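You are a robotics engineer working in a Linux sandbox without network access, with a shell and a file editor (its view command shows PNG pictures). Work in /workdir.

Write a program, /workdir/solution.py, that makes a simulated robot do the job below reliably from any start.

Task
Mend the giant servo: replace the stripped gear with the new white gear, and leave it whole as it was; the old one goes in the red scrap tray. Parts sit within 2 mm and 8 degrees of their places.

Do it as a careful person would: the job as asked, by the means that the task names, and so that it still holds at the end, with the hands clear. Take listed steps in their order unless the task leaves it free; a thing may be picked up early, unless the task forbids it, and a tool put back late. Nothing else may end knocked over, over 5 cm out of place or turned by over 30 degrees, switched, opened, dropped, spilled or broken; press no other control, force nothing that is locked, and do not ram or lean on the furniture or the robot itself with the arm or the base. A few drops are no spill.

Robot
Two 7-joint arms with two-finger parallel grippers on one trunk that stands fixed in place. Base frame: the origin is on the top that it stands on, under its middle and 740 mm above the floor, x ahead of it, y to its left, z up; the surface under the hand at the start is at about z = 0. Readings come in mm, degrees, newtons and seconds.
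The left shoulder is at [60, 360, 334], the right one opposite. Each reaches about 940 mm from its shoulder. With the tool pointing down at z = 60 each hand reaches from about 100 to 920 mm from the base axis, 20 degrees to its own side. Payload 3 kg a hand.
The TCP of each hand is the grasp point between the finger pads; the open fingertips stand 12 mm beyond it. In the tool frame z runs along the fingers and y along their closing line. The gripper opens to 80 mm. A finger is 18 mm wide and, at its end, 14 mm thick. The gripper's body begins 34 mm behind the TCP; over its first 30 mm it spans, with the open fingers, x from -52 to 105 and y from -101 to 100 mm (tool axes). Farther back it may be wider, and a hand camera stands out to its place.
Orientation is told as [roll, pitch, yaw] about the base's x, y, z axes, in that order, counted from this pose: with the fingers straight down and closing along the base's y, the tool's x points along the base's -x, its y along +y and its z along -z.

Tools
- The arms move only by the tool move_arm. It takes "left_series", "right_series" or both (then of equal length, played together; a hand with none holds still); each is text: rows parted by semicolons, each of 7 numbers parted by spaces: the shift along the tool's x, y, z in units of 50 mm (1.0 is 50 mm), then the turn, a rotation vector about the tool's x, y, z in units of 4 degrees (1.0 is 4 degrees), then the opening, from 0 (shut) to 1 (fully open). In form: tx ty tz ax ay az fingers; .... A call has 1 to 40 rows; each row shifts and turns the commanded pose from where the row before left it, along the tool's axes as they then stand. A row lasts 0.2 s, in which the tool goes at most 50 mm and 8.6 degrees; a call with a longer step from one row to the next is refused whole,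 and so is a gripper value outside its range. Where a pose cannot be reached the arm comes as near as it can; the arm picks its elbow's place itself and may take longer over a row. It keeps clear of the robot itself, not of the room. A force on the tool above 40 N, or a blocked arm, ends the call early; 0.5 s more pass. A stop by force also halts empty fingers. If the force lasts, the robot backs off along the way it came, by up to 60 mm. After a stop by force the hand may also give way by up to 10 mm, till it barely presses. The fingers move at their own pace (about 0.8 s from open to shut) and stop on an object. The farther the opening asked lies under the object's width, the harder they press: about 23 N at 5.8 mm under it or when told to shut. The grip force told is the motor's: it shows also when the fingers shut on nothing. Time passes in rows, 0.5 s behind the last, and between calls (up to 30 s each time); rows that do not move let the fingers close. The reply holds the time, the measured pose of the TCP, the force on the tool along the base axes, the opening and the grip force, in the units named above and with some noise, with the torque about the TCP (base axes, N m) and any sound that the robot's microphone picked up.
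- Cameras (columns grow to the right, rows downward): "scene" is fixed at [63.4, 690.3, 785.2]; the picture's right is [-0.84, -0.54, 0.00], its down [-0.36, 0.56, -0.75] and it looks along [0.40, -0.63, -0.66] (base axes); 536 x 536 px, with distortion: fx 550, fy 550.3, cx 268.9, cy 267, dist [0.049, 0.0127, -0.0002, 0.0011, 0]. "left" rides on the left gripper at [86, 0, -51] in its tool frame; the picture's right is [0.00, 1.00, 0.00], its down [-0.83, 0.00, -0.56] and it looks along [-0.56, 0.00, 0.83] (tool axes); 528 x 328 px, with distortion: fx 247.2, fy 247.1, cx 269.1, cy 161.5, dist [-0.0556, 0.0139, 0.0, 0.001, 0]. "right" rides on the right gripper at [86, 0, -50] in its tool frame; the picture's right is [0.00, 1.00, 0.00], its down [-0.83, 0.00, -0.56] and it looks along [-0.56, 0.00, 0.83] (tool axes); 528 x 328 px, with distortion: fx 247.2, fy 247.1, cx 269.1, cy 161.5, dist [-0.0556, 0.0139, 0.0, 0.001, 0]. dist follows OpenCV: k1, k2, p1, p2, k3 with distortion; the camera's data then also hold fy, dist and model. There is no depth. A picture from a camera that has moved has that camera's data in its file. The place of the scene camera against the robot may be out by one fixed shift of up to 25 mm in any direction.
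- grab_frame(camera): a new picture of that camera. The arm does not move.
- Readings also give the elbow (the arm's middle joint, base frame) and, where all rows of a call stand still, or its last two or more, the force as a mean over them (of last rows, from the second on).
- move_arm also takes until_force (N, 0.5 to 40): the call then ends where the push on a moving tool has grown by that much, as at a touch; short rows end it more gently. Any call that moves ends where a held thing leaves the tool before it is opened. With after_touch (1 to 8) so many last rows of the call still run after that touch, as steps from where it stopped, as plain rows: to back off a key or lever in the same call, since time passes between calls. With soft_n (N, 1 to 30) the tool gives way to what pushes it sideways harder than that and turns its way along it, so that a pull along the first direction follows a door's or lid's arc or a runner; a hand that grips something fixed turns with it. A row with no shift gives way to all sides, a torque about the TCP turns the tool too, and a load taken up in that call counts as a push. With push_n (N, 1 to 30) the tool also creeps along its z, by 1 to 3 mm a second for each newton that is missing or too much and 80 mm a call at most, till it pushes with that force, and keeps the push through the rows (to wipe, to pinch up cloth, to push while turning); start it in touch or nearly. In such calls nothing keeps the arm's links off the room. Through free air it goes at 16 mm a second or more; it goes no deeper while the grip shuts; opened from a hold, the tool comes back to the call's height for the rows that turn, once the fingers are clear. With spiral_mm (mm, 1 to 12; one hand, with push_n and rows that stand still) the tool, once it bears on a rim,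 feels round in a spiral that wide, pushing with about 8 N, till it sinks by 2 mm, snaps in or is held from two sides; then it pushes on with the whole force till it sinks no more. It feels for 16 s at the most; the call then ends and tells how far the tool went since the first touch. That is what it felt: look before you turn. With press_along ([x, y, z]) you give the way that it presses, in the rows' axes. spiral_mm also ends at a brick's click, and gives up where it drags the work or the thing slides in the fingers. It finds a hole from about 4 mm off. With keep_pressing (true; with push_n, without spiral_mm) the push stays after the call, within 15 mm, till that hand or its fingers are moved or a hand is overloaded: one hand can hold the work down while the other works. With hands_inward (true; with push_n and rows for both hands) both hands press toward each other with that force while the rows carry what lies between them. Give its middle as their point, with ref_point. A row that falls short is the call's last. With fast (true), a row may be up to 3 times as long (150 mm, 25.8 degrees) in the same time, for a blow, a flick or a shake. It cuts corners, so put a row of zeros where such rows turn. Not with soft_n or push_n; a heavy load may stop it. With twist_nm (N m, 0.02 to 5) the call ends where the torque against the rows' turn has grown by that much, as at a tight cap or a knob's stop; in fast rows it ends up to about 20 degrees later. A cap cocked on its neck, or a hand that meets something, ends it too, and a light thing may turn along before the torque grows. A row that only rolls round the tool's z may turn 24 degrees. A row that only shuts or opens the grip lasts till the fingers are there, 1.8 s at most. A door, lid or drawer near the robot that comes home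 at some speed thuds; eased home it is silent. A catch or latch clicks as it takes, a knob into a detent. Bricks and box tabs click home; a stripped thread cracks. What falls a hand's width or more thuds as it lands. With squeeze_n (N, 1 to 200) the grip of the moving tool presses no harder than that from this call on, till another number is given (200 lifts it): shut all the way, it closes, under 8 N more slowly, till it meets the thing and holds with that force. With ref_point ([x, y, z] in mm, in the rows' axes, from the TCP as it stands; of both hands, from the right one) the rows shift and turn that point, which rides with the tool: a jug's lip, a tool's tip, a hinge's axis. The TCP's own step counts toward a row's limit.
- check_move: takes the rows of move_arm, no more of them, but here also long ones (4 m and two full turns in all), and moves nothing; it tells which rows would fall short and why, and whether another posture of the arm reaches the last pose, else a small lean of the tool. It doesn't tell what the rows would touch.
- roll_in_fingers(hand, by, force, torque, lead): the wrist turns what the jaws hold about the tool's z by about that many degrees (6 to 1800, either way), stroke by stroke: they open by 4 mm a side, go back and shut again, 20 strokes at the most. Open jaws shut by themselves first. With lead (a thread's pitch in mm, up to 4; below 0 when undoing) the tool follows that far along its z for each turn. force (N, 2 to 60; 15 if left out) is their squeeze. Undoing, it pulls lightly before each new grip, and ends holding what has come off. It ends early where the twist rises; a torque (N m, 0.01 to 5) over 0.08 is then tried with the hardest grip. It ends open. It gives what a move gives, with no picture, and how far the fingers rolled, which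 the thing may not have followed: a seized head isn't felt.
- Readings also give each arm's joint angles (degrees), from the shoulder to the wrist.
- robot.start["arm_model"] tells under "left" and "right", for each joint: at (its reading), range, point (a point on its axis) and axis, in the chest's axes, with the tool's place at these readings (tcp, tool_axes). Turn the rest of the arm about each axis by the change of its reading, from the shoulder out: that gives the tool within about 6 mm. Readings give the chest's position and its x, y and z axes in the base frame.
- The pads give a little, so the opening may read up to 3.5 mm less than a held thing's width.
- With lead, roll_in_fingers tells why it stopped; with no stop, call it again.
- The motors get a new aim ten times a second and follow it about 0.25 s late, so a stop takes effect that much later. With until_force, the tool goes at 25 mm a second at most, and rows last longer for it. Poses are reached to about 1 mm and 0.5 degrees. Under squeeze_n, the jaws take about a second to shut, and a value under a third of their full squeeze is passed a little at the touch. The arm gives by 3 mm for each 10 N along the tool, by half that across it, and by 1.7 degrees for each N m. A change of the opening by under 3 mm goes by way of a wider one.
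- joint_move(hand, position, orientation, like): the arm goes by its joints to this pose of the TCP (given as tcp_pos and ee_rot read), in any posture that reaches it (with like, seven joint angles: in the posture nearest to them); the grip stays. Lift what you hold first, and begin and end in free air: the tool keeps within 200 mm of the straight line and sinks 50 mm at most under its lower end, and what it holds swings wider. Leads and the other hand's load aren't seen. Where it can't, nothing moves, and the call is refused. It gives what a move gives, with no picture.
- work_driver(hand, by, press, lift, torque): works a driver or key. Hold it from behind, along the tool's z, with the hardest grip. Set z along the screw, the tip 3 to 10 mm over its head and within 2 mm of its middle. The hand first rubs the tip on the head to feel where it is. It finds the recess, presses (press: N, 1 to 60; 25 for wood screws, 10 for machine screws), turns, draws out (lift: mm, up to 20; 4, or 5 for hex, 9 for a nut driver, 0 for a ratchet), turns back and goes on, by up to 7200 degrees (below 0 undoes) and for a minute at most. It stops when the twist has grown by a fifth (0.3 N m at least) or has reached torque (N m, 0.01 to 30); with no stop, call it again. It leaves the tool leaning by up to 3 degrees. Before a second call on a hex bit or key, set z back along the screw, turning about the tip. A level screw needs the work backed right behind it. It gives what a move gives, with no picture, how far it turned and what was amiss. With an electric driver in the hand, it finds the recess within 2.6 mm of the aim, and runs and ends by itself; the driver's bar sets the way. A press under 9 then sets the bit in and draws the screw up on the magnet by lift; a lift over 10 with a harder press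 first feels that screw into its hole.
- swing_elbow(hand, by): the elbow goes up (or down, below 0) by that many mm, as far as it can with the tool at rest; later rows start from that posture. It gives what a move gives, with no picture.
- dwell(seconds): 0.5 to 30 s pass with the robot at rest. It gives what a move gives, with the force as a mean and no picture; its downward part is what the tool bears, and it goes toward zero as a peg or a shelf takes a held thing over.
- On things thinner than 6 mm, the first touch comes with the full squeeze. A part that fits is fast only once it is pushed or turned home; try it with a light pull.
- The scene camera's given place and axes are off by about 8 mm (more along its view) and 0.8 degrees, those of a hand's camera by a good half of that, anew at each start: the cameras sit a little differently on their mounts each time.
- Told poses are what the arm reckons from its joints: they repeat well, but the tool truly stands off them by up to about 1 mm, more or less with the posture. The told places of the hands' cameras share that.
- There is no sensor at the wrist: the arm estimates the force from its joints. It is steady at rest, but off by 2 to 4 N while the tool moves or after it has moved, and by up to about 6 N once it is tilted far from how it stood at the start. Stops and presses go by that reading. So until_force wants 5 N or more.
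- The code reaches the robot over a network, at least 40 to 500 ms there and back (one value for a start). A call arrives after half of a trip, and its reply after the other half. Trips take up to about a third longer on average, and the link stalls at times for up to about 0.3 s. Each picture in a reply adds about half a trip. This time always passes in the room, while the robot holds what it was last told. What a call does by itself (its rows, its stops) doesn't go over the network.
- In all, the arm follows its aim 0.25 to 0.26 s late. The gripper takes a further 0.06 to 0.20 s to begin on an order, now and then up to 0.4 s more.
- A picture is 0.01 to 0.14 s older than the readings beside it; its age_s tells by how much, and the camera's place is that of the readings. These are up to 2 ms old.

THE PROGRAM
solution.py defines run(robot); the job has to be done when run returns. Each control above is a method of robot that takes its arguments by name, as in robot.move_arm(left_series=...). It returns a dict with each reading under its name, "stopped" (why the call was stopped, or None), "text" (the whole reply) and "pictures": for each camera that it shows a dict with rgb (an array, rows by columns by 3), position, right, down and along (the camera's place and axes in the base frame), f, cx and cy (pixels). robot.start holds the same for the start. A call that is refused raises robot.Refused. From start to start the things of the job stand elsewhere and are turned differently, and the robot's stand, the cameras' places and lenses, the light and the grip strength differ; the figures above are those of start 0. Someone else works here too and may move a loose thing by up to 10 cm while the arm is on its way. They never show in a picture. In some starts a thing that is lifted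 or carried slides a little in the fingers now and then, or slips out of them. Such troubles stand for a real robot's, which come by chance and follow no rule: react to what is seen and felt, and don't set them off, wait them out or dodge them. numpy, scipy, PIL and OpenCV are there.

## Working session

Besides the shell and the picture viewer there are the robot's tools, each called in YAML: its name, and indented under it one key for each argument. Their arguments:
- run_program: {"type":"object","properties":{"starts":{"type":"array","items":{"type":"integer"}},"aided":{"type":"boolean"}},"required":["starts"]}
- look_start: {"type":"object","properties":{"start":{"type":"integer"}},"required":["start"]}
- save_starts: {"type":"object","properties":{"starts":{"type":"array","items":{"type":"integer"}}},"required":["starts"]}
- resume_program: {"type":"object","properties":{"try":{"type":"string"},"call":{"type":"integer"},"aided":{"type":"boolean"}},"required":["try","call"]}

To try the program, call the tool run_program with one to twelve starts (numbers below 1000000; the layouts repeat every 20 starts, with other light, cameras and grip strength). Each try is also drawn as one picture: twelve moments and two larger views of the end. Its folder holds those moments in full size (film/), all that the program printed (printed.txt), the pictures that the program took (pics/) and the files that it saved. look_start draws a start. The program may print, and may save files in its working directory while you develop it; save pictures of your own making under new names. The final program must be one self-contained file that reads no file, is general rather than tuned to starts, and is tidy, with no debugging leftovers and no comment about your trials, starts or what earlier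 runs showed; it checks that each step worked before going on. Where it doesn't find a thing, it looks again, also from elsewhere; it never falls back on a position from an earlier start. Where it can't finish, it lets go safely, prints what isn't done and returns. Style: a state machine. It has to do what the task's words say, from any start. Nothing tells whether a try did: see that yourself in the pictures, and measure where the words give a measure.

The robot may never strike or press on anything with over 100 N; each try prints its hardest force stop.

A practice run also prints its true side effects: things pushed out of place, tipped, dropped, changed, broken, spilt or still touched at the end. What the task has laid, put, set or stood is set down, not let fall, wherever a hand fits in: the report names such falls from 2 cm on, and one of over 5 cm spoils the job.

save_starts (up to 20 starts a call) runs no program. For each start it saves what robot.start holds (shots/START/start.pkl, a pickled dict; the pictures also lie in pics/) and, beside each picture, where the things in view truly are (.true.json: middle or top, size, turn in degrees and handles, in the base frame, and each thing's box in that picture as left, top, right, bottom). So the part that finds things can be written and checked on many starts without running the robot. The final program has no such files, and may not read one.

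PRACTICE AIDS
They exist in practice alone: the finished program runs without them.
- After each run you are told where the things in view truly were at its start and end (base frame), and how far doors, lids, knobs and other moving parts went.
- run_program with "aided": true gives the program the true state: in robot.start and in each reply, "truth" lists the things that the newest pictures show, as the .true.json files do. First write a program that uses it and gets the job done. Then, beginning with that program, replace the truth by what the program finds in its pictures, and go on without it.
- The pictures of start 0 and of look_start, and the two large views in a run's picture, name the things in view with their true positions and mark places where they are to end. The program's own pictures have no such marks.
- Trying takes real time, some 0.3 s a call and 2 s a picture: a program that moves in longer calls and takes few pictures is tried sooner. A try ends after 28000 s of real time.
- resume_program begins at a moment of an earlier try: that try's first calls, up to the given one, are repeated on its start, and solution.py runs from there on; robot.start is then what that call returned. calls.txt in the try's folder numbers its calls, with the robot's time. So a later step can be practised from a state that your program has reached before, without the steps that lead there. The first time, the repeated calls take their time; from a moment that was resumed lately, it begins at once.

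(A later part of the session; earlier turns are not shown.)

```bash
cd /workdir && cat src/30_vision.py src/40_motion.py
```

```text
# ---------------------------------------------------------------- pictures

FAINT_EDGE = 7.0
WIDE, COARSE, FINE = (16, 12, 9, 7, 5, 3, 2, 2), (8, 6, 4, 3, 2, 2), (4, 3, 2, 2)
HINTED, SEEN, FOUND = 0.36, 0.42, 0.55


def best_first(entries, by=0):
    return sorted(entries, key=itemgetter(by), reverse=True)


def lookup(image, pixels):
    """The picture's values at the pixels, which come as a table of (column, row) pairs."""
    pixels = pixels.astype(np.float32)
    blocks = [cv2.remap(image, pixels[k:k + 30000], None, cv2.INTER_LINEAR, borderMode=cv2.BORDER_CONSTANT)
              for k in range(0, len(pixels), 30000)]
    return np.concatenate(blocks) if blocks else np.zeros(pixels.shape[:2])


class View:
    """One picture of the hand's camera, with the tool's pose and opening at that moment."""

    def __init__(self, picture, tool, opening):
        self.height, self.width = picture["rgb"].shape[:2]
        axes = np.column_stack([picture["right"], picture["down"], picture["along"]])
        self.told = self.camera = Pose(picture["position"], Rotation.from_matrix(axes).as_matrix())
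        self.focal = np.array([picture["f"], picture.get("fy", picture["f"])])
        self.middle = np.array([picture["cx"], picture["cy"]])
        self.distortion = np.array(picture.get("dist", np.zeros(5)), float)
        self.tool = tool
        self.blurred = {}
        self.fingers = [(FINGER, tool * Pose([0, side * opening / 2, 0], about_z(90 - 90 * side))) for side in (1, -1)]
        self.smooth = cv2.GaussianBlur(picture["rgb"].astype(np.float32), (0, 0), 0.7)
        gain = np.sqrt(120 / np.clip(cv2.GaussianBlur(self.smooth.mean(2), (0, 0), 4), 30, 255))[..., None]
        self.gradient = [gain * cv2.Sobel(self.smooth, cv2.CV_32F, *order, ksize=1) / 2 for order in ((1, 0), (0, 1))]

    def mounted(self, correction):
        """Correct the told camera pose by how the camera really sits on its mount."""
        self.camera = self.told * correction
        return self

    @cached_property
    def shades(self):
        """Redness, yellowness and brightness of each pixel."""
        sample = self.smooth[::3, ::3].reshape(-1, 3) + 1
        grey = np.median(sample / sample.mean(1, keepdims=True), axis=0) * np.median(sample.mean(1))
        red, green, blue = np.moveaxis(self.smooth / grey, 2, 0)
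        total = red + green + blue
        return (red - green) / (total + 0.15), (green - blue) / (total + 0.15), total / 3

    def edge_maps(self, blur):
        """For eight directions, how clearly an edge runs across that direction at or near each pixel."""
        if blur not in self.blurred:
            dx, dy = (cv2.GaussianBlur(g, (0, 0), 0.8) for g in self.gradient)
            across = [np.linalg.norm(dx * math.cos(a) + dy * math.sin(a), axis=2) for a in np.arange(8) * np.pi / 8]
            clear = [np.maximum(across[k] - across[(k + 4) % 8], 0).astype(np.float32) ** 2 for k in range(8)]
            self.blurred[blur] = [cv2.GaussianBlur(c / (c + FAINT_EDGE ** 2), (0, 0), blur) for c in clear]
        return self.blurred[blur]

    def mask(self, colour):
        inside = [(shade >= low) & (shade <= high) for shade, (low, high) in zip(self.shades, colour)]
        return np.all(inside, axis=0).astype(np.float32)

    def project(self, points):
        local = (np.asarray(points, float) - self.camera.p) @ self.camera.R
        depth = np.maximum(local[..., 2], 1.0)
        x, y = np.clip(local[..., 0] / depth, -2, 2), np.clip(local[..., 1] / depth, -2, 2)
        k1, k2, p1, p2, k3 = self.distortion
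        r2 = x * x + y * y
        scale = 1 + r2 * (k1 + r2 * (k2 + r2 * k3))
        return np.stack([x * scale + 2 * p1 * x * y + p2 * (r2 + 2 * x * x),
                         y * scale + p1 * (r2 + 2 * y * y) + 2 * p2 * x * y], -1) * self.focal + self.middle

    def shows(self, points, others, margin=0.5):
        """Which of the points are in the picture and hidden neither by the fingers nor by the other things."""
        pixels = self.project(points)
        shown = np.all((pixels >= 3) & (pixels <= [self.width - 4, self.height - 4]), axis=-1)
        for model, pose in self.fingers + others:
            back = pose.inv()
            shown[shown] = ~model.hides(back(self.camera.p), back(points[shown]), margin)
        return shown

    def share_shown(self, model, pose, others):
        return self.shows(pose(model.inside), others, 0.0).mean()

    def edges(self, model, pose, others):
        """The model's edge points that this picture should show, their pixels and their normals there."""
        index = model.edges_seen_from(pose.inv()(self.camera.p))
        points = pose(model.points[index])
        pixels = self.project(points)
        along = self.project(points + 0.2 * model.tangents[index] @ pose.R.T) - pixels
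        length = np.linalg.norm(along, axis=1)
        keep = (length > 0.03) & self.shows(points, others)
        return index[keep], pixels[keep], along[keep][:, ::-1] * [1, -1] / length[keep, None]

    def edge_candidates(self, pixels, normals, reach):
        """Offsets along the normals at which the picture has an edge, and how clear each is (0 to 1)."""
        offsets = np.arange(-reach - 1.0, reach + 1.1)
        contrast = 0
        for aside in (-1.2, 0, 1.2):
            at = (pixels + aside * normals[:, ::-1] * [1, -1])[:, None] + normals[:, None] * offsets[:, None]
            for axis in (0, 1):
                contrast = contrast + normals[:, axis, None, None] * lookup(self.gradient[axis], at) / 3
        strength = np.linalg.norm(contrast, axis=2)
        before, here, after = strength[:, :-2], strength[:, 1:-1], strength[:, 2:]
        peak = (here >= before) & (here > after)
        shift = 0.5 * (before - after) / np.minimum(before - 2 * here + after, -1e-6)
        return offsets[1:-1] + np.clip(shift, -0.5, 0.5), peak * here ** 2 / (here ** 2 + FAINT_EDGE ** 2)

    def agreement(self, model, pose, others):
        """From 0 to 1, how well the picture shows the model's edges and colour at this pose."""
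        index, pixels, normals = self.edges(model, pose, others)
        inside = pose(model.inside)
        inside = inside[self.shows(inside, others, 0.0)]
        if len(index) < 20 or len(inside) < 5:
            return 0.0
        offsets, clarity = self.edge_candidates(pixels, normals, 3)
        found = (clarity * np.exp(-0.5 * (offsets / 1.1) ** 2)).max(1)
        coloured = lookup(self.mask(model.colour), self.project(inside)[None]).mean()
        return float(np.average(found, weights=np.minimum(model.trust[index], 2)) * min(1.0, coloured / 0.45))


def fit_edges(arrange, doubt, reaches):
    """Find the parameters that lay model edges on picture edges.

    arrange(x) lists (view, model, pose, other things) for the parameters x, whose prior is 0 +- doubt.
    Each round looks for the edges as many pixels to either side as its reach says.
    """
    doubt = np.asarray(doubt, float)
    x = np.zeros(len(doubt))
    for reach in reaches:
        sights = [view.edges(*rest) for view, *rest in arrange(x)]
        if sum(len(index) for index, _, _ in sights) < 12:
            break

        def shifts(y):
            return np.concatenate([np.einsum("ij,ij->i", view.project(pose(model.points[index])) - pixels, normals)
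                                   for (view, model, pose, _), (index, pixels, normals) in zip(arrange(y), sights)])

        jacobian = np.column_stack([shifts(x + 0.01 * unit) / 0.01 for unit in np.eye(len(x))])
        found = [(*view.edge_candidates(pixels, normals, reach), model.trust[index])
                 for (view, model, _, _), (index, pixels, normals) in zip(arrange(x), sights) if len(index)]
        offsets, clarity, trust = (np.concatenate(column) for column in zip(*found))
        step = np.zeros(len(x))
        for width in np.geomspace(reach * 0.55, max(0.55, reach * 0.22), 6):
            likeness = clarity * np.exp(-0.5 * ((offsets - (jacobian @ step)[:, None]) / width) ** 2)
            likeness /= likeness.sum(1, keepdims=True) + 0.15
            weight = trust * likeness.sum(1) / (4 * max(width, 0.7)) ** 2
            target = (likeness * offsets).sum(1) / np.maximum(likeness.sum(1), 1e-9)
            step = np.linalg.solve(jacobian.T @ (weight[:, None] * jacobian) + np.diag(doubt ** -2),
                                   jacobian.T @ (weight * target) - x / doubt ** 2)
        x = x + step
    return x


def refine(views, model, pose, doubt, others, reaches=FINE, pivot=None):
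    """The pose near the given one that suits the views best, and its agreement with the last view."""
    change = fit_edges(lambda x: [(view, model, pose.nudged(x, pivot), others) for view in views], doubt, reaches)
    pose = pose.nudged(change, pivot)
    return pose, views[-1].agreement(model, pose, others)


def rough_scores(view, model, rotation, places, others, blur=1.0):
    """A quick measure of how well the model would suit the picture at each of many nearby places."""
    middle = Pose(places[len(places) // 2], rotation)
    index, _, normals = view.edges(model, middle, others)
    if len(index) < 20:
        return np.zeros(len(places))
    few = slice(None, None, max(1, len(index) // 70))
    pixels = view.project(places[:, None] + model.points[index[few]] @ rotation.T)
    direction = np.round(np.arctan2(normals[few, 1], normals[few, 0]) / (np.pi / 8)).astype(int) % 8
    edges = sum(lookup(view.edge_maps(blur)[k], pixels[:, direction == k]).sum(1) for k in set(direction))
    return edges / max(len(direction), 60)


def best_matches(view, model, guesses, doubt, others, tries):
    """Search the guesses, each a rotation and places for the model; returns (pose, agreement), the best first."""
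    mask = view.mask(model.colour)
    by_tile = defaultdict(list)
    for rotation, places in guesses:
        for count in (5, 24):
            coloured = lookup(mask, view.project(places[:, None] + model.inside[:count] @ rotation.T)).mean(1)
            places, coloured = places[coloured > 0.19], coloured[coloured > 0.19]
        tiles = np.floor(places[:, :2] / 45) @ [1, 1000]
        for tile in np.unique(tiles):
            chosen = tiles == tile
            scores = rough_scores(view, model, rotation, places[chosen], others) * np.minimum(coloured[chosen], 0.7)
            by_tile[tile].append((scores.max(), Pose(places[chosen][scores.argmax()], rotation)))
    ranked = best_first([entry for entries in by_tile.values() for entry in best_first(entries)[:3]])
    return best_first([refine([view], model, pose, doubt, others) for _, pose in ranked[:tries]], by=1)


def best_match(view, model, guesses, doubt, others, tries=6):
    return next(iter(best_matches(view, model, guesses, doubt, others, tries)), (None, 0.0))


def match_any_way_up(views, part, middle, others):
    """Work out from several views how a part lies near the middle; returns its pose and the second best agreement."""
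    model, reach = part.model, 0.45 * part.model.radius
    layers = [lattice(-reach, reach, -reach, reach, z, reach / 3) for z in np.linspace(-reach, reach, 7)]
    centres = middle + np.vstack(layers)

    def rough(rotation):
        places = centres - rotation @ model.centre
        places[:, 2] = np.maximum(places[:, 2], BOARD_TOP - model.lowest(Pose(R=rotation)))
        scores = sum(rough_scores(view, model, rotation, places, others, model.radius / 11) for view in views)
        return scores.max(), Pose(places[scores.argmax()], rotation)

    def fitted(pose):
        pose, _ = refine(views, model, pose, TUMBLED, others, COARSE, pose(model.centre))
        agreements = np.array([view.agreement(model, pose, others) for view in views])
        evidence = (agreements - 0.35) @ [len(view.edges(model, pose, others)[0]) for view in views]
        in_view = [view.share_shown(model, pose, others) > 0.5 for view in views]
        buried = sum(np.mean(other.gap(at.inv()(pose(model.inside))) < 0) for other, at in others)
        if model.lowest(pose) < BOARD_TOP - 3 or pose.tilt > 15 and buried > 0.12:
            return -math.inf, pose, 0.0
        return evidence * (1.2 if part.nearest_rest(pose.R)[0] < 10 else 1.0), pose, np.sort(agreements * in_view)[-2]

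    groups = [(part.attitudes(rest), 3) for rest in part.rests] + [(Rotation.random(300, 0).as_matrix(), 8)]
    fits = [fitted(pose) for rotations, count in groups
            for _, pose in best_first(map(rough, rotations))[:count]]
    best = best_first(fits)[0][1]
    for roll, flip in product((0, 90, 180, 270), (0, 180)):  # attitudes with much the same outline
        fits.append(fitted(best * Pose(model.centre, about_z(flip) @ turn([0, roll, 0])) * Pose(-model.centre)))
    return best_first(fits)[0][1:]


# ---------------------------------------------------------------- room to move

SHOULDER = np.array([60.0, 360.0])


class Terrain:
    """The height of the highest thing over each square millimetre around the board."""

    SIZE = (1300, 900)

    def __init__(self, middle, things):
        self.origin = middle[:2] - np.array(self.SIZE[::-1]) / 2
        self.heights = np.zeros(self.SIZE, np.float32)
        self.grown = {0: self.heights}
        bodies = [pose(solid.corners) for model, pose in things for solid in model.solids]
        for corners in sorted(bodies, key=lambda body: body[:, 2].max()):
            outline = cv2.convexHull(np.round(corners[:, :2] - self.origin).astype(np.int32))
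            cv2.fillConvexPoly(self.heights, outline, float(corners[:, 2].max()))

    def read(self, layer, points):
        cells = np.clip(np.round(points[..., :2] - self.origin).astype(int), 0, np.array(self.SIZE[::-1]) - 1)
        return layer[cells[..., 1], cells[..., 0]]

    def height(self, points, margin=0):
        """The greatest height within the margin of each point."""
        if margin not in self.grown:
            shape = cv2.MORPH_ELLIPSE if margin < 8 else cv2.MORPH_RECT
            self.grown[margin] = cv2.dilate(self.heights, cv2.getStructuringElement(shape, (2 * margin + 1,) * 2))
        return self.read(self.grown[margin], points)

    def overlap(self, points, margin):
        """How far the points would have to rise to clear everything within the margin."""
        return float((self.height(points, margin) - points[:, 2]).max())

    def room(self, points):
        """Each point's distance from the nearest place that is not bare board."""
        bare = (np.abs(self.heights - BOARD_TOP) < 0.5).astype(np.uint8)
        return self.read(cv2.distanceTransform(bare, cv2.DIST_L2, 3), points)


def wrist_yaw(pose):
    """The tool's yaw, counted within the range that the left wrist can sweep."""
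    return wrap(pose.yaw + 110) - 110


def spare_reach(points):
    """How far inside the left hand's range on the board each point lies."""
    own, other = (np.linalg.norm(points[:, :2] - SHOULDER * (1, side), axis=1) for side in (1, -1))
    return np.min([790 - own, own - 240, other - 205, points[:, 0] - 150], axis=0)


def uncramped(tool):
    """The pose, shifted away from the shoulder if the elbow would else swing out toward the wall beside the bench."""
    away = tool(WRIST)[:2] - SHOULDER
    return Pose(tool.p + np.r_[away * max(0.0, 295 / norm(away) - 1), 0], tool.R)


def body_points(tool):
    """The underside of the hand and of the forearm, which keeps to the shoulder's side of the wrist."""
    forearm = tool(FOREARM_POINTS)
    nearer = np.linalg.norm(forearm[:, :2] - SHOULDER, axis=1) < norm(tool(WRIST)[:2] - SHOULDER) + 90
    return np.vstack([tool(BODY_POINTS), forearm[nearer]])


def blend(start, goal, share):
    yaws = [wrist_yaw(pose) for pose in (start, goal)]
    leans = [turn_vector(about_z(-yaw) @ pose.R @ DOWN) for yaw, pose in zip(yaws, (start, goal))]
    p, yaw, lean = (a + share * (b - a) for a, b in ((start.p, goal.p), yaws, leans))
    return Pose(p, about_z(yaw) @ turn(lean) @ DOWN)


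def route(start, goal, terrain, points, headroom):
    """Poses from start to goal that keep the body and the points, given in the tool's frame, clear of the terrain."""
    swing = max(abs(wrist_yaw(goal) - wrist_yaw(start)), norm(turn_vector(start.R.T @ goal.R)))
    count = math.ceil(max(norm(goal.p[:2] - start.p[:2]) / 16, swing / 3.9, 1))
    way = [start, *(uncramped(blend(start, goal, k / count)) for k in range(1, count)), goal]
    needed = [pose.p[2] + headroom + terrain.overlap(np.vstack([body_points(pose), pose(points)]), 12) for pose in way]
    needed = np.minimum(np.maximum.accumulate(needed), np.maximum.accumulate(needed[::-1])[::-1])
    kept = sorted({*range(0, count, 2), count})
    return [way[k].at_height(max(way[k].p[2], *needed[max(k - 2, 0):k + 3])) for k in kept] + [goal]


# ---------------------------------------------------------------- the arms

class Setback(Exception):
    """A step went wrong in a way that a fresh look and another try may put right."""


class Hand:
    """One arm: turns wanted poses into rows, which count from its `aim`, and keeps its newest readings."""

    TOUCH = 7.0

    def __init__(self, robot, side):
        self.robot, self.side = robot, side
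        self.heard_snap = False
        self.read(robot.start)
        self.aim, self.wanted_opening = self.pose, self.opening

    def read(self, reply):
        rotation = Rotation.from_euler("xyz", reply[self.side + "_ee_rot"], degrees=True).as_matrix()
        self.pose = Pose(reply[self.side + "_tcp_pos"], rotation @ DOWN)
        self.opening = reply[self.side + "_opening"]
        self.drift = abs(reply[self.side + "_joint angles"][2])
        sounds = "".join(line for line in reply["text"].splitlines() if line.startswith("heard"))
        if "snap" in sounds or "pop" in sounds:
            self.heard_snap = sounds.rfind("snap") > sounds.rfind("pop")

    def row(self, shift=(0, 0, 0), rotation=(0, 0, 0)):
        numbers = [*np.divide(shift, 50), *np.divide(rotation, 4), min(1.0, self.wanted_opening / 80)]
        return " ".join(f"{number:.5f}" for number in numbers)

    def rows(self, legs, swing=8.0):
        """Rows for straight legs from the present pose on; a leg is its end pose and its stride per row."""
        rows, here = [], self.aim
        for goal, stride in legs:
            step = here.inv() * goal
            rotation = turn_vector(step.R)
            count = math.ceil(max(norm(step.p) / stride, norm(rotation) / swing) - 1e-6)
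            rows += [self.row(turn(-rotation * k / count) @ step.p / count, rotation / count) for k in range(count)]
            here = goal
        return rows

    def play(self, rows, goal, **options):
        """Run rows that lead to the goal; returns whether they were stopped early."""
        stopped = ""
        while rows and not stopped:
            reply = self.robot.move_arm(**{self.side + "_series": ";".join(rows[:40])}, **options)
            self.read(reply)
            rows, stopped = rows[40:], reply["stopped"] or ""
        miss = np.r_[self.pose.p - goal.p, turn_vector(self.pose.R @ goal.R.T)]
        self.aim = self.pose if stopped or np.abs(miss).max() > 1.5 else goal.nudged(0.35 * miss)
        if "blocked" in stopped:
            raise Setback("the arm is blocked")
        return bool(stopped)

    def can_follow(self, poses):
        """Whether the arm reaches the poses, of which a long list is thinned out."""
        chosen = np.unique(np.linspace(0, len(poses) - 1, 30).round().astype(int))
        rows = self.rows([(poses[k], 1000) for k in chosen], 180) or [self.row()]
        return "every row is in reach" in self.robot.check_move(**{self.side + "_series": ";".join(rows)})["text"]

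    def follow(self, poses, stride=40, opening=None):
        """Move through the poses; a new opening is taken up after the first of them."""
        legs = [(pose, stride) for pose in poses]
        rows = self.rows(legs[:1])
        if opening is not None:
            self.wanted_opening = opening
        if self.play(rows + self.rows(legs)[len(rows):] + [self.row()], poses[-1]):
            raise Setback("a move was stopped")
        if norm(self.pose.p - poses[-1].p) > 8:
            raise Setback("a move fell short")

    def settle(self, goal, tolerance):
        """Take out what a move has left of its error."""
        for _ in range(3):
            miss = goal.p - self.pose.p
            if norm(miss * [1, 1, 0.4]) < tolerance and norm(turn_vector(self.pose.R.T @ goal.R)) < 0.7:
                return
            self.follow([goal], 10)

    def straighten(self):
        """Take the plain posture with the elbow up, from which the arm drifts over many moves."""
        x, y = self.pose.p[:2] - SHOULDER
        bearing, yaw = -math.degrees(math.atan2(y, x)), wrist_yaw(self.pose)
        self.read(self.robot.joint_move(hand=self.side, position=self.pose.p.tolist(), orientation=[0, 0, wrap(yaw)],
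                                        like=[bearing, -20, 0, 150, 0, 50, bearing + yaw]))
        self.aim = self.pose

    def feel_down(self, end, *stages):
        """Sink toward the end pose by stages of (height over it, stride); returns the height that is left.

        A touch well above the end is tried again, to tell an obstacle from a passing brush.
        """
        for _ in range(3):
            before = self.pose.p[2]
            legs = [(end.raised(height), stride) for height, stride in stages if end.p[2] + height < before]
            if not legs or not self.play(self.rows(legs), legs[-1][0], until_force=self.TOUCH):
                break
            if before - self.pose.p[2] < 0.7 or self.pose.p[2] < end.p[2] + 1.5:
                break
        return self.pose.p[2] - end.p[2]

    def press_home(self):
        """Push along the fingers, harder each time, until a catch is heard to snap."""
        for force in (8, 14, 22):
            if not self.heard_snap:
                self.play([self.row()] * 6, self.aim, push_n=force)
                self.aim = self.pose

    def set_fingers(self, opening, sink=0.0):
        self.wanted_opening = opening
        goal = self.aim.raised(-sink)
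        self.play(self.rows([(goal, 5)]) + [self.row()] * 3, goal)

    def look(self):
        return View(self.robot.grab_frame(camera=self.side)["pictures"][self.side], self.pose, self.opening)
```

```bash
cd /workdir && sed -n 1,360p src/50_job.py
```

```text
# ---------------------------------------------------------------- what stands where

class Bench:
    """What is known of the things on the board, and the ways to learn more of them from a picture."""

    def __init__(self):
        self.board = None
        self.servo = Thing("servo", SERVO)
        self.tray = Thing("scrap tray", TRAY)
        self.parts = self.stripped, self.white, _, _, self.cover, self.arm = servo_parts()
        self.stack = [part for part in self.parts if part is not self.white]
        self.mount = Pose()

    def others(self, *left_out):
        return [(thing.model, thing.pose) for thing in (self.servo, self.tray, *self.parts)
                if thing.pose is not None and thing not in left_out]

    def terrain(self, *left_out):
        return Terrain(self.board.p, [(BOARD, self.board)] + self.others(*left_out))

    def seat_of(self, part):
        return self.servo.pose * part.seat

    def is_in_tray(self, part):
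        x, y, z = self.tray.pose.inv()(part.pose(part.model.centre))
        return abs(x) < 32 and abs(y) < 42 and z < TRAY.height

    def move_servo(self, pose):
        self.servo.pose = pose
        for part in self.stack:
            part.lies_at(self.seat_of(part), SEATED)

    def find_shut_servo(self, view, places, yaws):
        """Search the picture for the servo at these places and turns; returns whether it was found."""
        guesses = [(about_z(yaw), places) for yaw in yaws]
        pose, agreement = best_match(view, SHUT_SERVO, guesses, (5, 5, 0.01, 0.01, 0.01, 6), [])
        if agreement > SEEN:
            self.servo.pose = pose
        return agreement > SEEN

    def calibrate(self, views, from_all_sides):
        """Fit the camera's seat on its mount together with the shut servo; returns the poorest agreement.

        Views from one side tell an error along the line of sight; a level one takes views from all sides.
        """
        def arrange(x):
            mount, servo = self.mount.nudged(x[:6]), self.servo.pose.nudged([x[6], x[7], 0, 0, 0, x[8]])
            arm = servo * self.arm.seat.nudged([x[9], x[10], 0, 0, 0, x[11]])
            sights = [(view.mounted(mount), SHUT_SERVO, servo, [(ARM, arm)] * from_all_sides) for view in views]
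            return sights + [(view, ARM, arm, []) for view in views] * from_all_sides

        def fitted(guess):
            x = guess + fit_edges(lambda y: arrange(guess + y), (4, 4, 4, 0.6, 0.6, 0.6, 4, 4, 3, 0.3, 0.3, 4), WIDE)
            return min(view.agreement(*rest) for view, *rest in arrange(x)), x

        if from_all_sides:
            shifts = lattice(-7, 7, -7, 7, 0, 7)
            guesses = [np.r_[shift @ views[1].told.R, 0, 0, 0, shift[:2], 0, 0, 0, 0] for shift in shifts]
        else:
            guesses = [np.r_[0, 0, depth, np.zeros(9)] for depth in (-12, -6, 0, 6, 12)]
        agreement, x = best_first(map(fitted, guesses))[0]
        self.mount = self.mount.nudged(x[:6])
        self.arm.seat = self.arm.seat.nudged([0, 0, 0, 0, 0, x[11]])
        self.move_servo(self.servo.pose.nudged([x[6], x[7], 0, 0, 0, x[8]]))
        return agreement

    def find_arm(self, view):
        """The arm tells which end of the servo is which; returns whether it was seen."""
        matches = []
        for servo in (self.servo.pose, self.servo.pose * Pose(R=about_z(180))):
            places = (servo * self.arm.seat)(lattice(-2, 2, -2, 2, 0, 2))
            guesses = [(servo.R @ about_z(yaw), places) for yaw in range(-90, 90, 6)]
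            matches.append((*best_match(view, ARM, guesses, LYING, []), servo))
        pose, agreement, servo = max(matches, key=itemgetter(1))
        if agreement > SEEN:
            self.arm.seat = Pose(self.arm.seat.p, about_z(pose.yaw - servo.yaw))
            self.move_servo(servo)
        return agreement > SEEN

    def track_servo(self, view):
        """Follow the servo, which slides when it is pushed; returns whether it was seen."""
        for reaches in (FINE, WIDE):
            pose, agreement = refine([view], SERVO, self.servo.pose, PUSHED, self.others(self.servo), reaches)
            if agreement > SEEN:
                self.move_servo(pose)
                return True
        return False

    def sight(self, thing, view):
        """Improve the thing's pose with one more picture; returns whether it shows the thing there."""
        others = self.others(thing)
        reaches = WIDE if thing.doubt is ASKEW and len(thing.views) == 1 else COARSE
        pose, _ = refine(thing.views[-3:] + [view], thing.model, thing.pose, thing.doubt, others, reaches)
        pose, agreement = refine([view], thing.model, pose, np.multiply(thing.doubt, (1, 1, 0.01, 0.01, 0.01, 1)), others)
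        if agreement > SEEN:
            thing.pose = pose
            thing.views.append(view)
        return agreement > SEEN

    def parking_spots(self, part):
        """Free spots on the board, handy and well within reach, each with its cost."""
        spots = self.board(lattice(-140, 100, -400, 400, 0, 20))
        from_servo = np.linalg.norm(spots[:, :2] - self.servo.pose.p[:2], axis=1)
        room = self.terrain(part).room(spots) - part.model.radius
        costs = (from_servo / 120 + np.maximum(0, 180 - from_servo) / 25 + np.maximum(0, 110 - spare_reach(spots)) / 12
                 + np.maximum(0, 40 - room) / 8 + np.maximum(0, spots[:, 0] - self.board.p[0] - 40) / 30)
        return [(costs[k], spots[k]) for k in np.argsort(costs) if room[k] > 10][:25]

    def guesses(self, thing, rotations, middle, span):
        """The poses in which the thing might rest around the middle: on the board, on the servo or on its shaft."""
        places = lattice(-span, span, -span, span, 0, 2.5) + middle
        terrain = self.terrain(thing, *(part for part in self.parts if part not in self.stack))
        places[:, 2] = np.min([terrain.height(places + step) for step in lattice(-3, 3, -3, 3, 0, 6)], axis=0)
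        on_servo = np.linalg.norm(places[:, :2] - self.servo.pose.p[:2], axis=1) < 60
        places = places[(places[:, 2] < BOARD_TOP + 25) | on_servo & isinstance(thing, Part)]
        guesses = [(rotation, places - thing.model.foot(rotation)) for rotation in rotations]
        if isinstance(thing, Part):
            heights = np.arange(0, thing.entry - thing.seat.p[2] + 2, 1.5)
            shaft = self.seat_of(thing)(np.vstack([lattice(-2, 2, -2, 2, z, 2) for z in heights]))
            guesses += [(rotation, shaft) for rotation in rotations if rotation[2, 2] > 0.99]
        return guesses

    def find(self, thing, view, middle, span):
        """Search the picture for the thing, upright around the middle; returns whether it was found."""
        heading, others = (thing.pose or self.board).yaw, self.others(thing)
        rotations = [about_z(heading + yaw) for yaw in ([0] if thing.is_round else range(-90, 90, 8))]
        pose, agreement = best_match(view, thing.model, self.guesses(thing, rotations, middle, span), LYING, others)
        if agreement < FOUND:
            return False
        flipped = pose * Pose(R=about_z(180))
        if view.agreement(thing.model, flipped, others) > agreement + 0.03:
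            pose = flipped
        thing.lies_at(pose, ASKEW if isinstance(thing, Part) else LYING)
        thing.views.append(view)
        if thing is self.servo:
            self.move_servo(pose)
        return True

    def is_taken(self, place, part):
        """Whether another loose part is known to lie there."""
        loose = [other for other in self.parts if other not in (part, *self.stack) and other.pose is not None]
        return any(norm(other.pose.p[:2] - place[:2]) < 12 for other in loose)

    def hints(self, part, view, middle, span):
        """Up to two places where the picture has something like the part, any way up."""
        model, others = part.model, self.others(part)
        rotations = [rotation for rest in part.rests for rotation in part.attitudes(rest)]
        places = []
        for pose, agreement in best_matches(view, model, self.guesses(part, rotations, middle, span), ASKEW, others, 36):
            place = pose(model.centre)
            if agreement > HINTED and view.share_shown(model, pose, others) > 0.5 and not self.is_taken(place, part):
                places += [place] if all(norm(place - other) > 35 for other in places) else []
        return places[:2]

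    def identify(self, part, views, middle):
        """Work out how the part lies near the middle; returns whether the views show it there."""
        pose, agreement = match_any_way_up(views, part, middle, self.others(part))
        if agreement < FOUND or self.is_taken(pose.p, part):
            return False
        part.lies_at(pose.levelled(), LYING)
        return True

    def watch(self, view, things):
        """Notice which of the loose things in plain view are no longer where they were."""
        for thing in things:
            others = self.others(thing)
            if norm(thing.pose.p - view.camera.p) < 280 and view.share_shown(thing.model, thing.pose, others) > 0.8:
                if refine([view], thing.model, thing.pose, LYING, others)[1] < SEEN:
                    self.find(thing, view, thing.pose.p, 120)


# ---------------------------------------------------------------- the job

class State(Enum):
    FIND_SERVO = auto()
    CALIBRATE = auto()
    SURVEY = auto()
    CHOOSE_STEP = auto()
    SEARCH = auto()
    APPROACH = auto()
    GRASP = auto()
    LIFT = auto()
    TIP = auto()
    PARK = auto()
    SCRAP = auto()
    SEAT = auto()
    PRESS = auto()
    CHECK = auto()
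    INSPECT = auto()
    RECOVER = auto()
    GIVE_UP = auto()
    DONE = auto()


class Mender:
    """The state machine: each state is the method of its name and returns the state that follows."""

    PATIENCE = 70  # states that one step may take
    REST = (300, -650, 400)
    LOOKOUTS = (((390, 330, 390), -90), ((390, 0, 390), -90), ((480, 150, 390), -180), ((390, -150, 390), -230))
    # Shifts (across and along the servo) and turns that are tried in order when a part does not go home.
    SEAT_OFFSETS = ((0, 0, 0), (0, 0, 0), (0, 1.2, 0), (0, -1.2, 0), (1.2, 0, 0), (-1.2, 0, 0), (0, 0, 1.5), (0, 0, -1.5),
                    (0, 2.4, 0), (0, -2.4, 0))

    def __init__(self, robot):
        self.hand, self.idle_hand = Hand(robot, "left"), Hand(robot, "right")
        self.eye = self.hand.pose.inv() * View(robot.start["pictures"]["left"], self.hand.pose, 0).told
        self.troubles = (Setback, robot.Refused)
        self.bench = Bench()
        self.part = None
        self.grip = Grip(Pose(), 80, 0, False)
        self.hold = None
        self.destination = None
        self.placed_by = None
        self.pressed = False
        self.scrapped = False
        self.to_come_off = {self.bench.stripped}
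        self.inspections = 0
        self.effort = 0

    def run(self):
        state = State.FIND_SERVO
        while state is not State.DONE:
            self.effort += 1
            if self.effort > self.PATIENCE:
                state = State.GIVE_UP
            try:
                state = getattr(self, state.name.lower())()
            except self.troubles as trouble:
                print(f"{state.name}: {trouble}")
                state = State.RECOVER

    # ---- seeing and moving

    @property
    def work_yaw(self):
        """The tool's yaw at which the fingers close across the servo and the wrist is farthest from its limits."""
        return wrap(self.bench.servo.pose.yaw + 20, 180) - 110

    def viewpoint(self, target, distance, yaw):
        rotation = pointing(yaw)
        return uncramped(Pose(target - rotation @ self.eye([0, 0, distance]), rotation))

    def look(self):
        bench = self.bench
        view = self.hand.look().mounted(bench.mount)
        if self.hold is not None:
            self.check_hold(view)
        loose = [part for part in bench.parts if part not in (*bench.stack, self.part, bench.stripped)]
        bench.watch(view, [thing for thing in (bench.tray, *loose) if thing.pose is not None])
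        return view

    def look_at_servo(self):
        view = self.look()
        if not self.bench.track_servo(view):
            self.seek(self.bench.servo, self.bench.servo.pose.p)
            raise Setback("the servo was not where it had been")
        return view

    def way_to(self, goal, terrain=None, opening=None):
        points = [finger_points(self.hand.opening), finger_points(opening or self.hand.opening)]
        if self.hold is None:
            return route(self.hand.pose, goal, terrain or self.bench.terrain(), np.vstack(points), 15)
        points.append(self.hold(self.part.outside))
        return route(self.hand.pose, goal, terrain or self.bench.terrain(self.part), np.vstack(points), self.part.headroom)

    def travel(self, goal, opening=None):
        self.hand.follow(self.way_to(goal, opening=opening), opening=opening)

    def try_travel(self, goal, opening=None):
        """Go to a viewpoint if it is clear of everything and within reach."""
        points = np.vstack([body_points(goal), goal(finger_points(opening or self.hand.opening))])
        if self.bench.terrain().overlap(points, 12) > -6 or not self.hand.can_follow(self.way_to(goal, opening=opening)):
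            return False
        self.travel(goal, opening)
        return True

    def mind_posture(self):
        """Straighten the arm in the free air over the servo before its elbow can stray."""
        if self.hand.drift > (35 if self.hold is None else 70):
            self.travel(uncramped(Pose(self.bench.servo.pose([0, 0, 230]), pointing(self.work_yaw))))
            self.hand.straighten()

    def tightness(self, tool, terrain):
        """0 where the open hand has room to spare at this pose, 1 where it just fits, None where it does not."""
        if norm(uncramped(tool).p - tool.p) > 5 or norm(tool(WRIST)[:2] - SHOULDER) > 785:
            return None
        fingers = tool(np.vstack([finger_points(self.grip.opening), finger_points(self.grip.opening - 8)]))
        for tightness, (finger_margin, body_margin) in enumerate(((5, 14), (2, 6))):
            if terrain.overlap(fingers, finger_margin) < -0.8 and terrain.overlap(body_points(tool), body_margin) < -4:
                return tightness
        return None

    def awkwardness(self, tool):
        lean = math.degrees(math.acos(min(1.0, -tool.R[2, 2])))
        return abs(wrist_yaw(tool) - self.work_yaw) / 40 + lean / 6

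    def best_tool_pose(self, options, terrain):
        """Of the options (cost, tool pose), the cheapest at which the hand fits and which the arm reaches."""
        rated = [(cost, self.tightness(tool, terrain), tool) for cost, tool in options]
        fitting = [(cost + 1.5 * tightness, tool) for cost, tightness, tool in rated if tightness is not None]
        missed = []
        for _, tool in sorted(fitting, key=itemgetter(0)):
            if any(norm(tool.p - other.p) < 25 and norm(turn_vector(tool.R.T @ other.R)) < 19 for other in missed):
                continue
            if self.hand.can_follow(self.way_to(tool, terrain)):
                return tool
            missed.append(tool)
        return None

    def holding(self):
        return abs(self.hand.opening - self.grip.width) < 4

    def check_hold(self, view):
        """Measure how the part sits in the fingers, where it may have slid down, swung or twisted."""
        part, tool = self.part, view.tool
        if not self.holding():
            raise Setback(f"the {part.name} has left the fingers")
        expected = tool * self.hold
        pose, agreement = refine([view], part.model, expected, HELD, [], pivot=tool.p)
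        slides = np.outer(np.arange(-4, part.headroom - 5, 0.7), [0, 0, -1])
        swung = [expected.nudged([0, 0, 0, *(angle * tool.R[:, 1])], tool.p) for angle in range(-24, 25, 4)]
        if not part.is_round:
            swung += [expected * Pose(R=about_z(angle)) for angle in range(-21, 22, 3)]
        slid, better = best_match(view, part.model, [(guess.R, guess.p + slides) for guess in swung], HELD, [], 3)
        if better > max(SEEN, agreement + 0.08):
            print(f"the {part.name} has shifted in the fingers")
            pose, agreement = slid, better
        part.pose = pose if agreement > SEEN else expected
        self.hold = tool.inv() * part.pose

    def lower_onto(self, height):
        """Set the held part down by touch on a surface at about that height."""
        end = self.hand.aim.raised(height - self.part.model.lowest(self.hand.aim * self.hold))
        left = self.hand.feel_down(end, (3, 4), (-5, 1))
        if not self.holding():
            raise Setback(f"the {self.part.name} has left the fingers")
        if abs(left) > 3.5:
            raise Setback(f"the {self.part.name} did not come to rest where it should")

    def let_go(self, state, sink=0.0):
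        self.part.lies_at(self.hand.pose * self.hold, SET_DOWN)
        self.hold, self.placed_by = None, state
        self.pressed = False
        self.hand.set_fingers(self.grip.opening, sink)
        return State.CHECK

    def views_around(self, middle):
        """Look around the middle from several sides, then all over the board; yields (view, its middle, its span)."""
        under_hand = np.r_[self.hand.pose.p[:2], middle[2]]
        spots = [(middle, 230, 0), (under_hand, 230, 0)] + [(middle, 230, yaw) for yaw in (-70, 70, -140)]
        spots += [(self.bench.board([0, y, 0]), 300, yaw) for yaw in (0, -90) for y in (-130, -330, 130, 330)]
        for target, distance, yaw in spots:
            self.mind_posture()
            if self.try_travel(self.viewpoint(target, distance, self.work_yaw + yaw)):
                yield self.look(), target, 0.75 * distance

    def seek(self, thing, middle):
        """Look for an upright thing until it is found; returns the view that shows it."""
        for view, target, span in self.views_around(middle):
```

```bash
cd /workdir && sed -n 361,700p src/50_job.py
```

```text
            if self.bench.find(thing, view, target, span):
                return view
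        raise Setback(f"the {thing.name} is nowhere to be seen")

    def seek_part(self):
        """Look for the part, which may have fallen, and examine from three sides whatever resembles it."""
        part, bench = self.part, self.bench
        for view, target, span in self.views_around(np.r_[part.pose.p[:2], BOARD_TOP + 20]):
            for hint in bench.hints(part, view, target, span):
                goals = [self.viewpoint(hint, 145 + part.model.radius, self.work_yaw + yaw) for yaw in (55, 0, -55, -110)]
                views = list(islice((self.look() for goal in goals if self.try_travel(goal, 80)), 3))
                if views and bench.identify(part, [view, *views][-3:], hint):
                    return
        raise Setback(f"the {part.name} is nowhere to be seen")

    def carry_to_free_spot(self, attitudes, leans=()):
        """Take the part over a free spot in the best of the attitudes, each given as (cost, rotation).

        Spots are preferred at which the hand can come back with each of the leans.
        """
        part, bench = self.part, self.bench
        terrain, options = bench.terrain(part), []
        for (spot_cost, spot), (cost, rotation) in product(bench.parking_spots(part), attitudes):
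            tool = Pose(spot - part.model.foot(rotation), rotation) * self.hold.inv()
            comebacks = [Pose(spot + [0, 0, 22], pointing(tool.yaw, lean)) for lean in leans]
            cost += 4 * sum(self.tightness(comeback, terrain) is None for comeback in comebacks)
            options.append((spot_cost + cost + self.awkwardness(tool), tool))
        tool = self.best_tool_pose(options, terrain)
        if tool is None:
            raise Setback(f"there is no room to put the {part.name} down")
        self.travel(tool.raised(part.headroom + 12))
        self.look()
        if bench.terrain(part).room((tool * self.hold).p) < part.model.radius + 5:
            raise Setback("something has come into the way")

    # ---- the states

    def find_servo(self):
        for hand in (self.idle_hand, self.hand):
            hand.follow([hand.pose.at_height(max(hand.pose.p[2], self.REST[2]))])
        self.idle_hand.follow([Pose(self.REST, self.idle_hand.pose.R)])
        for position, yaw in self.LOOKOUTS:
            start, goal = self.hand.pose, Pose(position, pointing(yaw))
            self.hand.follow([blend(start, goal, 0.5), goal], opening=80)
            view = self.hand.look().mounted(self.bench.mount)
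            if self.bench.find_shut_servo(view, lattice(150, 650, -500, 500, BOARD_TOP, 5), range(-90, 90, 10)):
                self.bench.servo.views = [view]
                return State.CALIBRATE
        raise Setback("the servo is nowhere to be seen")

    def calibrate(self):
        bench = self.bench
        views, rough = bench.servo.views, bench.servo.pose
        for yaw in (0, 55, -55):
            self.hand.follow([self.viewpoint(bench.servo.pose([0, 0, 85]), 175, self.work_yaw + yaw)], opening=80)
            views.append(self.hand.look().mounted(bench.mount))
            if yaw == 0:
                bench.find_shut_servo(views[-1], rough(lattice(-20, 20, -20, 20, 0, 2)), rough.yaw + np.arange(-6, 7, 3))
                bench.calibrate(views, False)
                if not bench.find_arm(views[-1].mounted(bench.mount)):
                    raise Setback("this is not the shut servo")
        if bench.calibrate(views, True) < SEEN:
            raise Setback("the pictures of the servo do not agree")
        bench.board = bench.servo.pose
        return State.SURVEY

    def survey(self):
        bench = self.bench
        middle = bench.board([0, -150, 0])
        self.travel(self.viewpoint(middle, 260, self.work_yaw))
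        view = self.look()
        for thing in (bench.tray, bench.white):
            if thing.pose is None and not bench.find(thing, view, middle, 200):
                self.seek(thing, middle)
        return State.CHOOSE_STEP

    def choose_step(self):
        bench = self.bench
        self.effort = 0
        self.to_come_off &= set(bench.stack)
        missing = [part for part in bench.parts if part is not bench.stripped and part not in bench.stack]
        if self.to_come_off or not self.scrapped:
            self.part = bench.stack[-1] if self.to_come_off else bench.stripped
            self.destination = State.SCRAP if self.part is bench.stripped else State.PARK
        elif missing:
            self.part, self.destination = missing[0], State.SEAT
        else:
            self.part, self.destination = bench.stripped, State.INSPECT
            return State.INSPECT
        return State.APPROACH

    def search(self):
        self.seek_part()
        return State.APPROACH

    def grip_cost(self, grip):
        part = self.part
        cost = self.awkwardness(part.pose * grip.pose)
        if grip.for_tipping and self.destination is not State.SCRAP:
            return cost + min(part.unrest(pointing(0, lean) @ grip.pose.R.T) for lean in TIPPING_LEANS)
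        if self.destination is State.SEAT and not part.is_round:
            return cost + self.awkwardness(self.bench.seat_of(part) * grip.pose)
        return cost

    def choose_grip(self):
        part, terrain = self.part, self.bench.terrain(self.part)
        for grips in filter(None, part.grips()):
            self.grip = grips[0]
            tool = self.best_tool_pose([(self.grip_cost(grip), part.pose * grip.pose) for grip in grips], terrain)
            if tool is not None:
                self.grip = self.grip._replace(pose=part.pose.inv() * tool)
                return
        self.effort += 15
        raise Setback(f"there is no room to grip the {part.name}")

    def ready_pose(self):
        """The grip's pose raised so that the fingertips are just over the part, or over the shafts."""
        part, servo = self.part, self.bench.servo.pose
        tool = part.pose * self.grip.pose
        top = part.model.highest(part.pose)
        if norm(part.pose.p[:2] - servo.p[:2]) < 40:
            top = max(top, servo.p[2] + TALL_TIP)
        return tool.raised(top + 8 - tool(finger_points(self.grip.opening))[:, 2].min())

    def approach(self):
        part, bench = self.part, self.bench
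        if part is bench.stripped and bench.is_in_tray(part) and (self.placed_by is State.SCRAP or self.effort > 30):
            self.scrapped = True
            return State.CHOOSE_STEP
        self.mind_posture()
        self.choose_grip()
        if part in bench.stack:
            self.travel(self.ready_pose(), self.grip.opening)
            return State.GRASP if bench.sight(part, self.look_at_servo()) else State.SEARCH
        ready = self.ready_pose()
        overhead = uncramped(Pose(ready.p + [0, 0, 45] - 45 * ready.R[:, 0] * [1, 1, 0], pointing(ready.yaw)))
        sides = [self.viewpoint(part.pose.p, 160, ready.yaw + yaw) for yaw in (-60, 60)]
        for choices in ([overhead, ready.raised(45)], sides)[:2 if part.doubt is ASKEW else 1]:
            if any(self.try_travel(goal, self.grip.opening) for goal in choices) and not bench.sight(part, self.look()):
                return State.SEARCH
        if part.doubt is ASKEW:
            part.pose, part.doubt = part.pose.levelled(), LYING
            self.choose_grip()
        self.travel(self.ready_pose(), self.grip.opening)
        return State.GRASP if bench.sight(part, self.look()) else State.SEARCH

    def grasp(self):
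        part, hand = self.part, self.hand
        tool = part.pose * self.grip.pose
        hand.settle(tool.at_height(hand.pose.p[2]), 1.2)
        if hand.feel_down(tool, (10, 4), (0, 2)) > 2:
            raise Setback(f"the fingers met something above the {part.name}")
        hand.settle(tool, 0.8)
        hand.set_fingers(0)
        if not self.holding():
            raise Setback(f"the fingers missed the {part.name}")
        self.hold, self.placed_by = hand.pose.inv() * part.pose, None
        self.hold.p[1] -= self.hold(part.model.centre)[1]
        if part in self.bench.stack:
            self.bench.stack.remove(part)
        return State.LIFT

    def lift(self):
        self.hand.follow(self.way_to(self.hand.pose.raised(5))[:1], 10)
        self.look()
        return State.TIP if self.grip.for_tipping and self.destination is not State.SCRAP else self.destination

    def tip(self):
        """Turn a toppled part toward upright as far as the hand can lean, and set it down on the face that comes next."""
        leans = sorted(TIPPING_LEANS, key=lambda lean: self.part.unrest(pointing(0, lean) @ self.hold.R))[:3]
        rotations = [pointing(yaw, lean) @ self.hold.R for yaw, lean in product(range(-180, 180, 30), leans)]
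        self.carry_to_free_spot([(self.part.unrest(rotation), rotation) for rotation in rotations], leans=(-30, 38))
        self.lower_onto(BOARD_TOP)
        self.let_go(State.TIP)
        return State.SEARCH

    def park(self):
        heading = self.bench.seat_of(self.part).yaw
        self.carry_to_free_spot([(abs(yaw) / 30, about_z(heading + yaw)) for yaw in (0, 45, -45, 90, -90)])
        self.lower_onto(BOARD_TOP)
        return self.let_go(State.PARK)

    def place_in_tray(self):
        tray = self.bench.tray
        options = []
        for spot in lattice(-14, 14, -24, 24, TRAY_FLOOR, 14):
            for yaw in range(-180, 180, 20):
                rotation = about_z(yaw) @ self.part.pose.levelled().R
                level = Pose(tray.pose(spot) - self.part.model.foot(rotation), rotation) * self.hold.inv()
                for lean in (0, 10, -10):
                    tool = level.nudged([0, 0, 0.26 * abs(lean), *(lean * level.R[:, 1])], tray.pose(spot))
                    options.append((norm(spot[:2]) / 10 + self.awkwardness(tool), tool))
        tool = self.best_tool_pose(options, self.bench.terrain(self.part))
        if tool is None:
            raise Setback("there is no room for the hand in the tray")
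        return tool

    def scrap(self):
        tray = self.bench.tray
        tray.views = []
        tool = self.place_in_tray()
        in_tray = tray.pose.inv() * tool
        for height in (90, TRAY.height + 4):
            self.travel((tray.pose * in_tray).raised(height))
            if not self.bench.sight(tray, self.look()):
                self.seek(tray, tray.pose.p)
                raise Setback("the tray has been moved")
        if norm((tray.pose * in_tray).p[:2] - self.hand.pose.p[:2]) > 4:
            raise Setback("the tray has been moved")
        self.lower_onto(tray.pose.p[2] + TRAY_FLOOR)
        return self.let_go(State.SCRAP)

    def seat(self):
        part, bench, hand = self.part, self.bench, self.hand
        seat = bench.seat_of(part)
        options = []
        for spin in range(-180, 180, 15) if part.is_round else (0,):
            tool = seat * Pose(R=about_z(spin)) * self.hold.inv()
            options.append((self.awkwardness(tool) + (6 if spin else 0), tool))
        tool = self.best_tool_pose(options, bench.terrain(part))
        if tool is None:
            return State.PARK
        spin = Pose(R=seat.R.T @ (tool * self.hold).R)
        depth = part.entry - part.seat.p[2]
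        hand.heard_snap = False
        self.travel(tool.raised(TALL_TIP - part.seat.p[2] + part.headroom))
        for across, along, twist in self.SEAT_OFFSETS:
            self.look_at_servo()
            offset = Pose([across, along, 0]).nudged([0, 0, 0, 0, 0, twist], np.array([0, TALL_SHAFT - part.seat.p[1], 0]))
            tool = bench.seat_of(part) * offset * spin * self.hold.inv()
            hand.settle(tool.raised(TALL_TIP - part.seat.p[2] + 4), 0.5)
            left = hand.feel_down(tool, (depth + 2, 3), (depth - 4, 1), (min(6, depth - 4), 2.5), (-3, 1))
            if not self.holding():
                raise Setback(f"the {part.name} has left the fingers")
            if part.is_round and left < 1.3:
                return self.let_go(State.SEAT)
            if not part.is_round and left < 2.3:
                return self.let_go(State.SEAT, sink=1.5)  # the least upward tug would undo the catch
            print(f"the {part.name} stops {left:.1f} mm above its seat")
            hand.follow([tool.raised(TALL_TIP - part.seat.p[2] + 6)], 8)
        self.effort += 15
        return State.PARK

    def press(self):
        """Push the cover or the arm home with the shut fingertips."""
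        part = self.part
        tool = Pose(self.bench.seat_of(part)([0, -4, part.model.height + FINGER_LENGTH]), pointing(self.work_yaw))
        self.pressed = True
        self.hand.follow([tool.raised(20)], 15, opening=0)
        self.hand.feel_down(tool, (5, 3), (-4, 1))
        self.hand.press_home()
        return State.CHECK

    def is_seated(self, part, view, slack=1.2):
        seat = self.bench.seat_of(part)
        pose, agreement = refine([view], part.model, seat, (0.2, 0.2, 2, 1, 1, 4), self.bench.others(part))
        return (agreement > SEEN and norm(pose.p - seat.p) < slack and pose.tilt < 3
                and (part.is_round or abs(wrap(pose.yaw - seat.yaw)) < 4))

    def check(self):
        part, bench = self.part, self.bench
        self.hand.follow(self.way_to(self.hand.pose.raised(5))[:1], 20, self.grip.opening)
        if self.placed_by is State.SEAT:
            loose = not (part.is_round or self.hand.heard_snap)
            to_press = loose and not self.pressed
            if not self.is_seated(part, self.look_at_servo(), 2.5 if to_press else 1.2):
                raise Setback(f"the {part.name} does not sit right")
            if to_press:
                return State.PRESS
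            if loose and self.effort < self.PATIENCE / 3:
                raise Setback(f"the {part.name} was not heard to snap home")
            bench.stack.append(part)
            bench.move_servo(bench.servo.pose)
        else:
            view = self.look()
            if not (bench.sight(part, view) or bench.find(part, view, part.pose.p, 15)):
                raise Setback(f"the {part.name} does not lie where it was put")
        part.views = []
        if self.placed_by is not self.destination:
            return State.APPROACH
        if part is bench.stripped:
            self.scrapped = bench.is_in_tray(part)
        return State.CHOOSE_STEP

    def inspect(self):
        bench = self.bench
        view = self.seek(bench.tray, bench.tray.pose.p)
        if not bench.find(bench.stripped, view, bench.tray.pose.p, 50):
            self.seek_part()
        self.scrapped = bench.is_in_tray(bench.stripped)
        self.travel(self.viewpoint(bench.servo.pose([0, 0, 85]), 175, self.work_yaw), 80)
        view = self.look_at_servo()
        self.to_come_off = {part for part in (bench.cover, bench.arm) if not self.is_seated(part, view)}
        if self.to_come_off or not self.scrapped:
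            self.inspections += 1
            return State.CHOOSE_STEP if self.inspections < 3 else State.GIVE_UP
        self.hand.follow([self.hand.pose.raised(80)])
        print("the servo is mended")
        return State.DONE

    def recover(self):
        hand, bench = self.hand, self.bench
        if self.part is None:
            return State.FIND_SERVO if bench.board is None else State.SURVEY
        if self.hold is not None and self.holding():
            return State.LIFT
        self.hold = None
        hand.set_fingers(max(hand.opening, self.grip.opening))
        if self.destination is State.INSPECT:
            return State.INSPECT
        return State.APPROACH if self.part in bench.stack else State.SEARCH

    def give_up(self):
        hand, bench = self.hand, self.bench
        if self.hold is not None and self.holding():
            with suppress(*self.troubles):
                self.tip() if self.grip.for_tipping else self.park()
        with suppress(*self.troubles):
            if self.hold is not None and self.holding():
                hand.feel_down(hand.aim.at_height(BOARD_TOP + FINGER_LENGTH), (0, 1.5))
                hand.set_fingers(self.grip.opening)
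            hand.follow([hand.pose.at_height(max(hand.pose.p[2], 250))], 20)
        if not self.scrapped:
            print("not done: the stripped gear is not in the scrap tray")
        for part in bench.parts:
            if part is not bench.stripped and (part not in bench.stack or part in self.to_come_off):
                print(f"not done: the {part.name} is not in its place")
        return State.DONE


def run(robot):
    Mender(robot).run()
```

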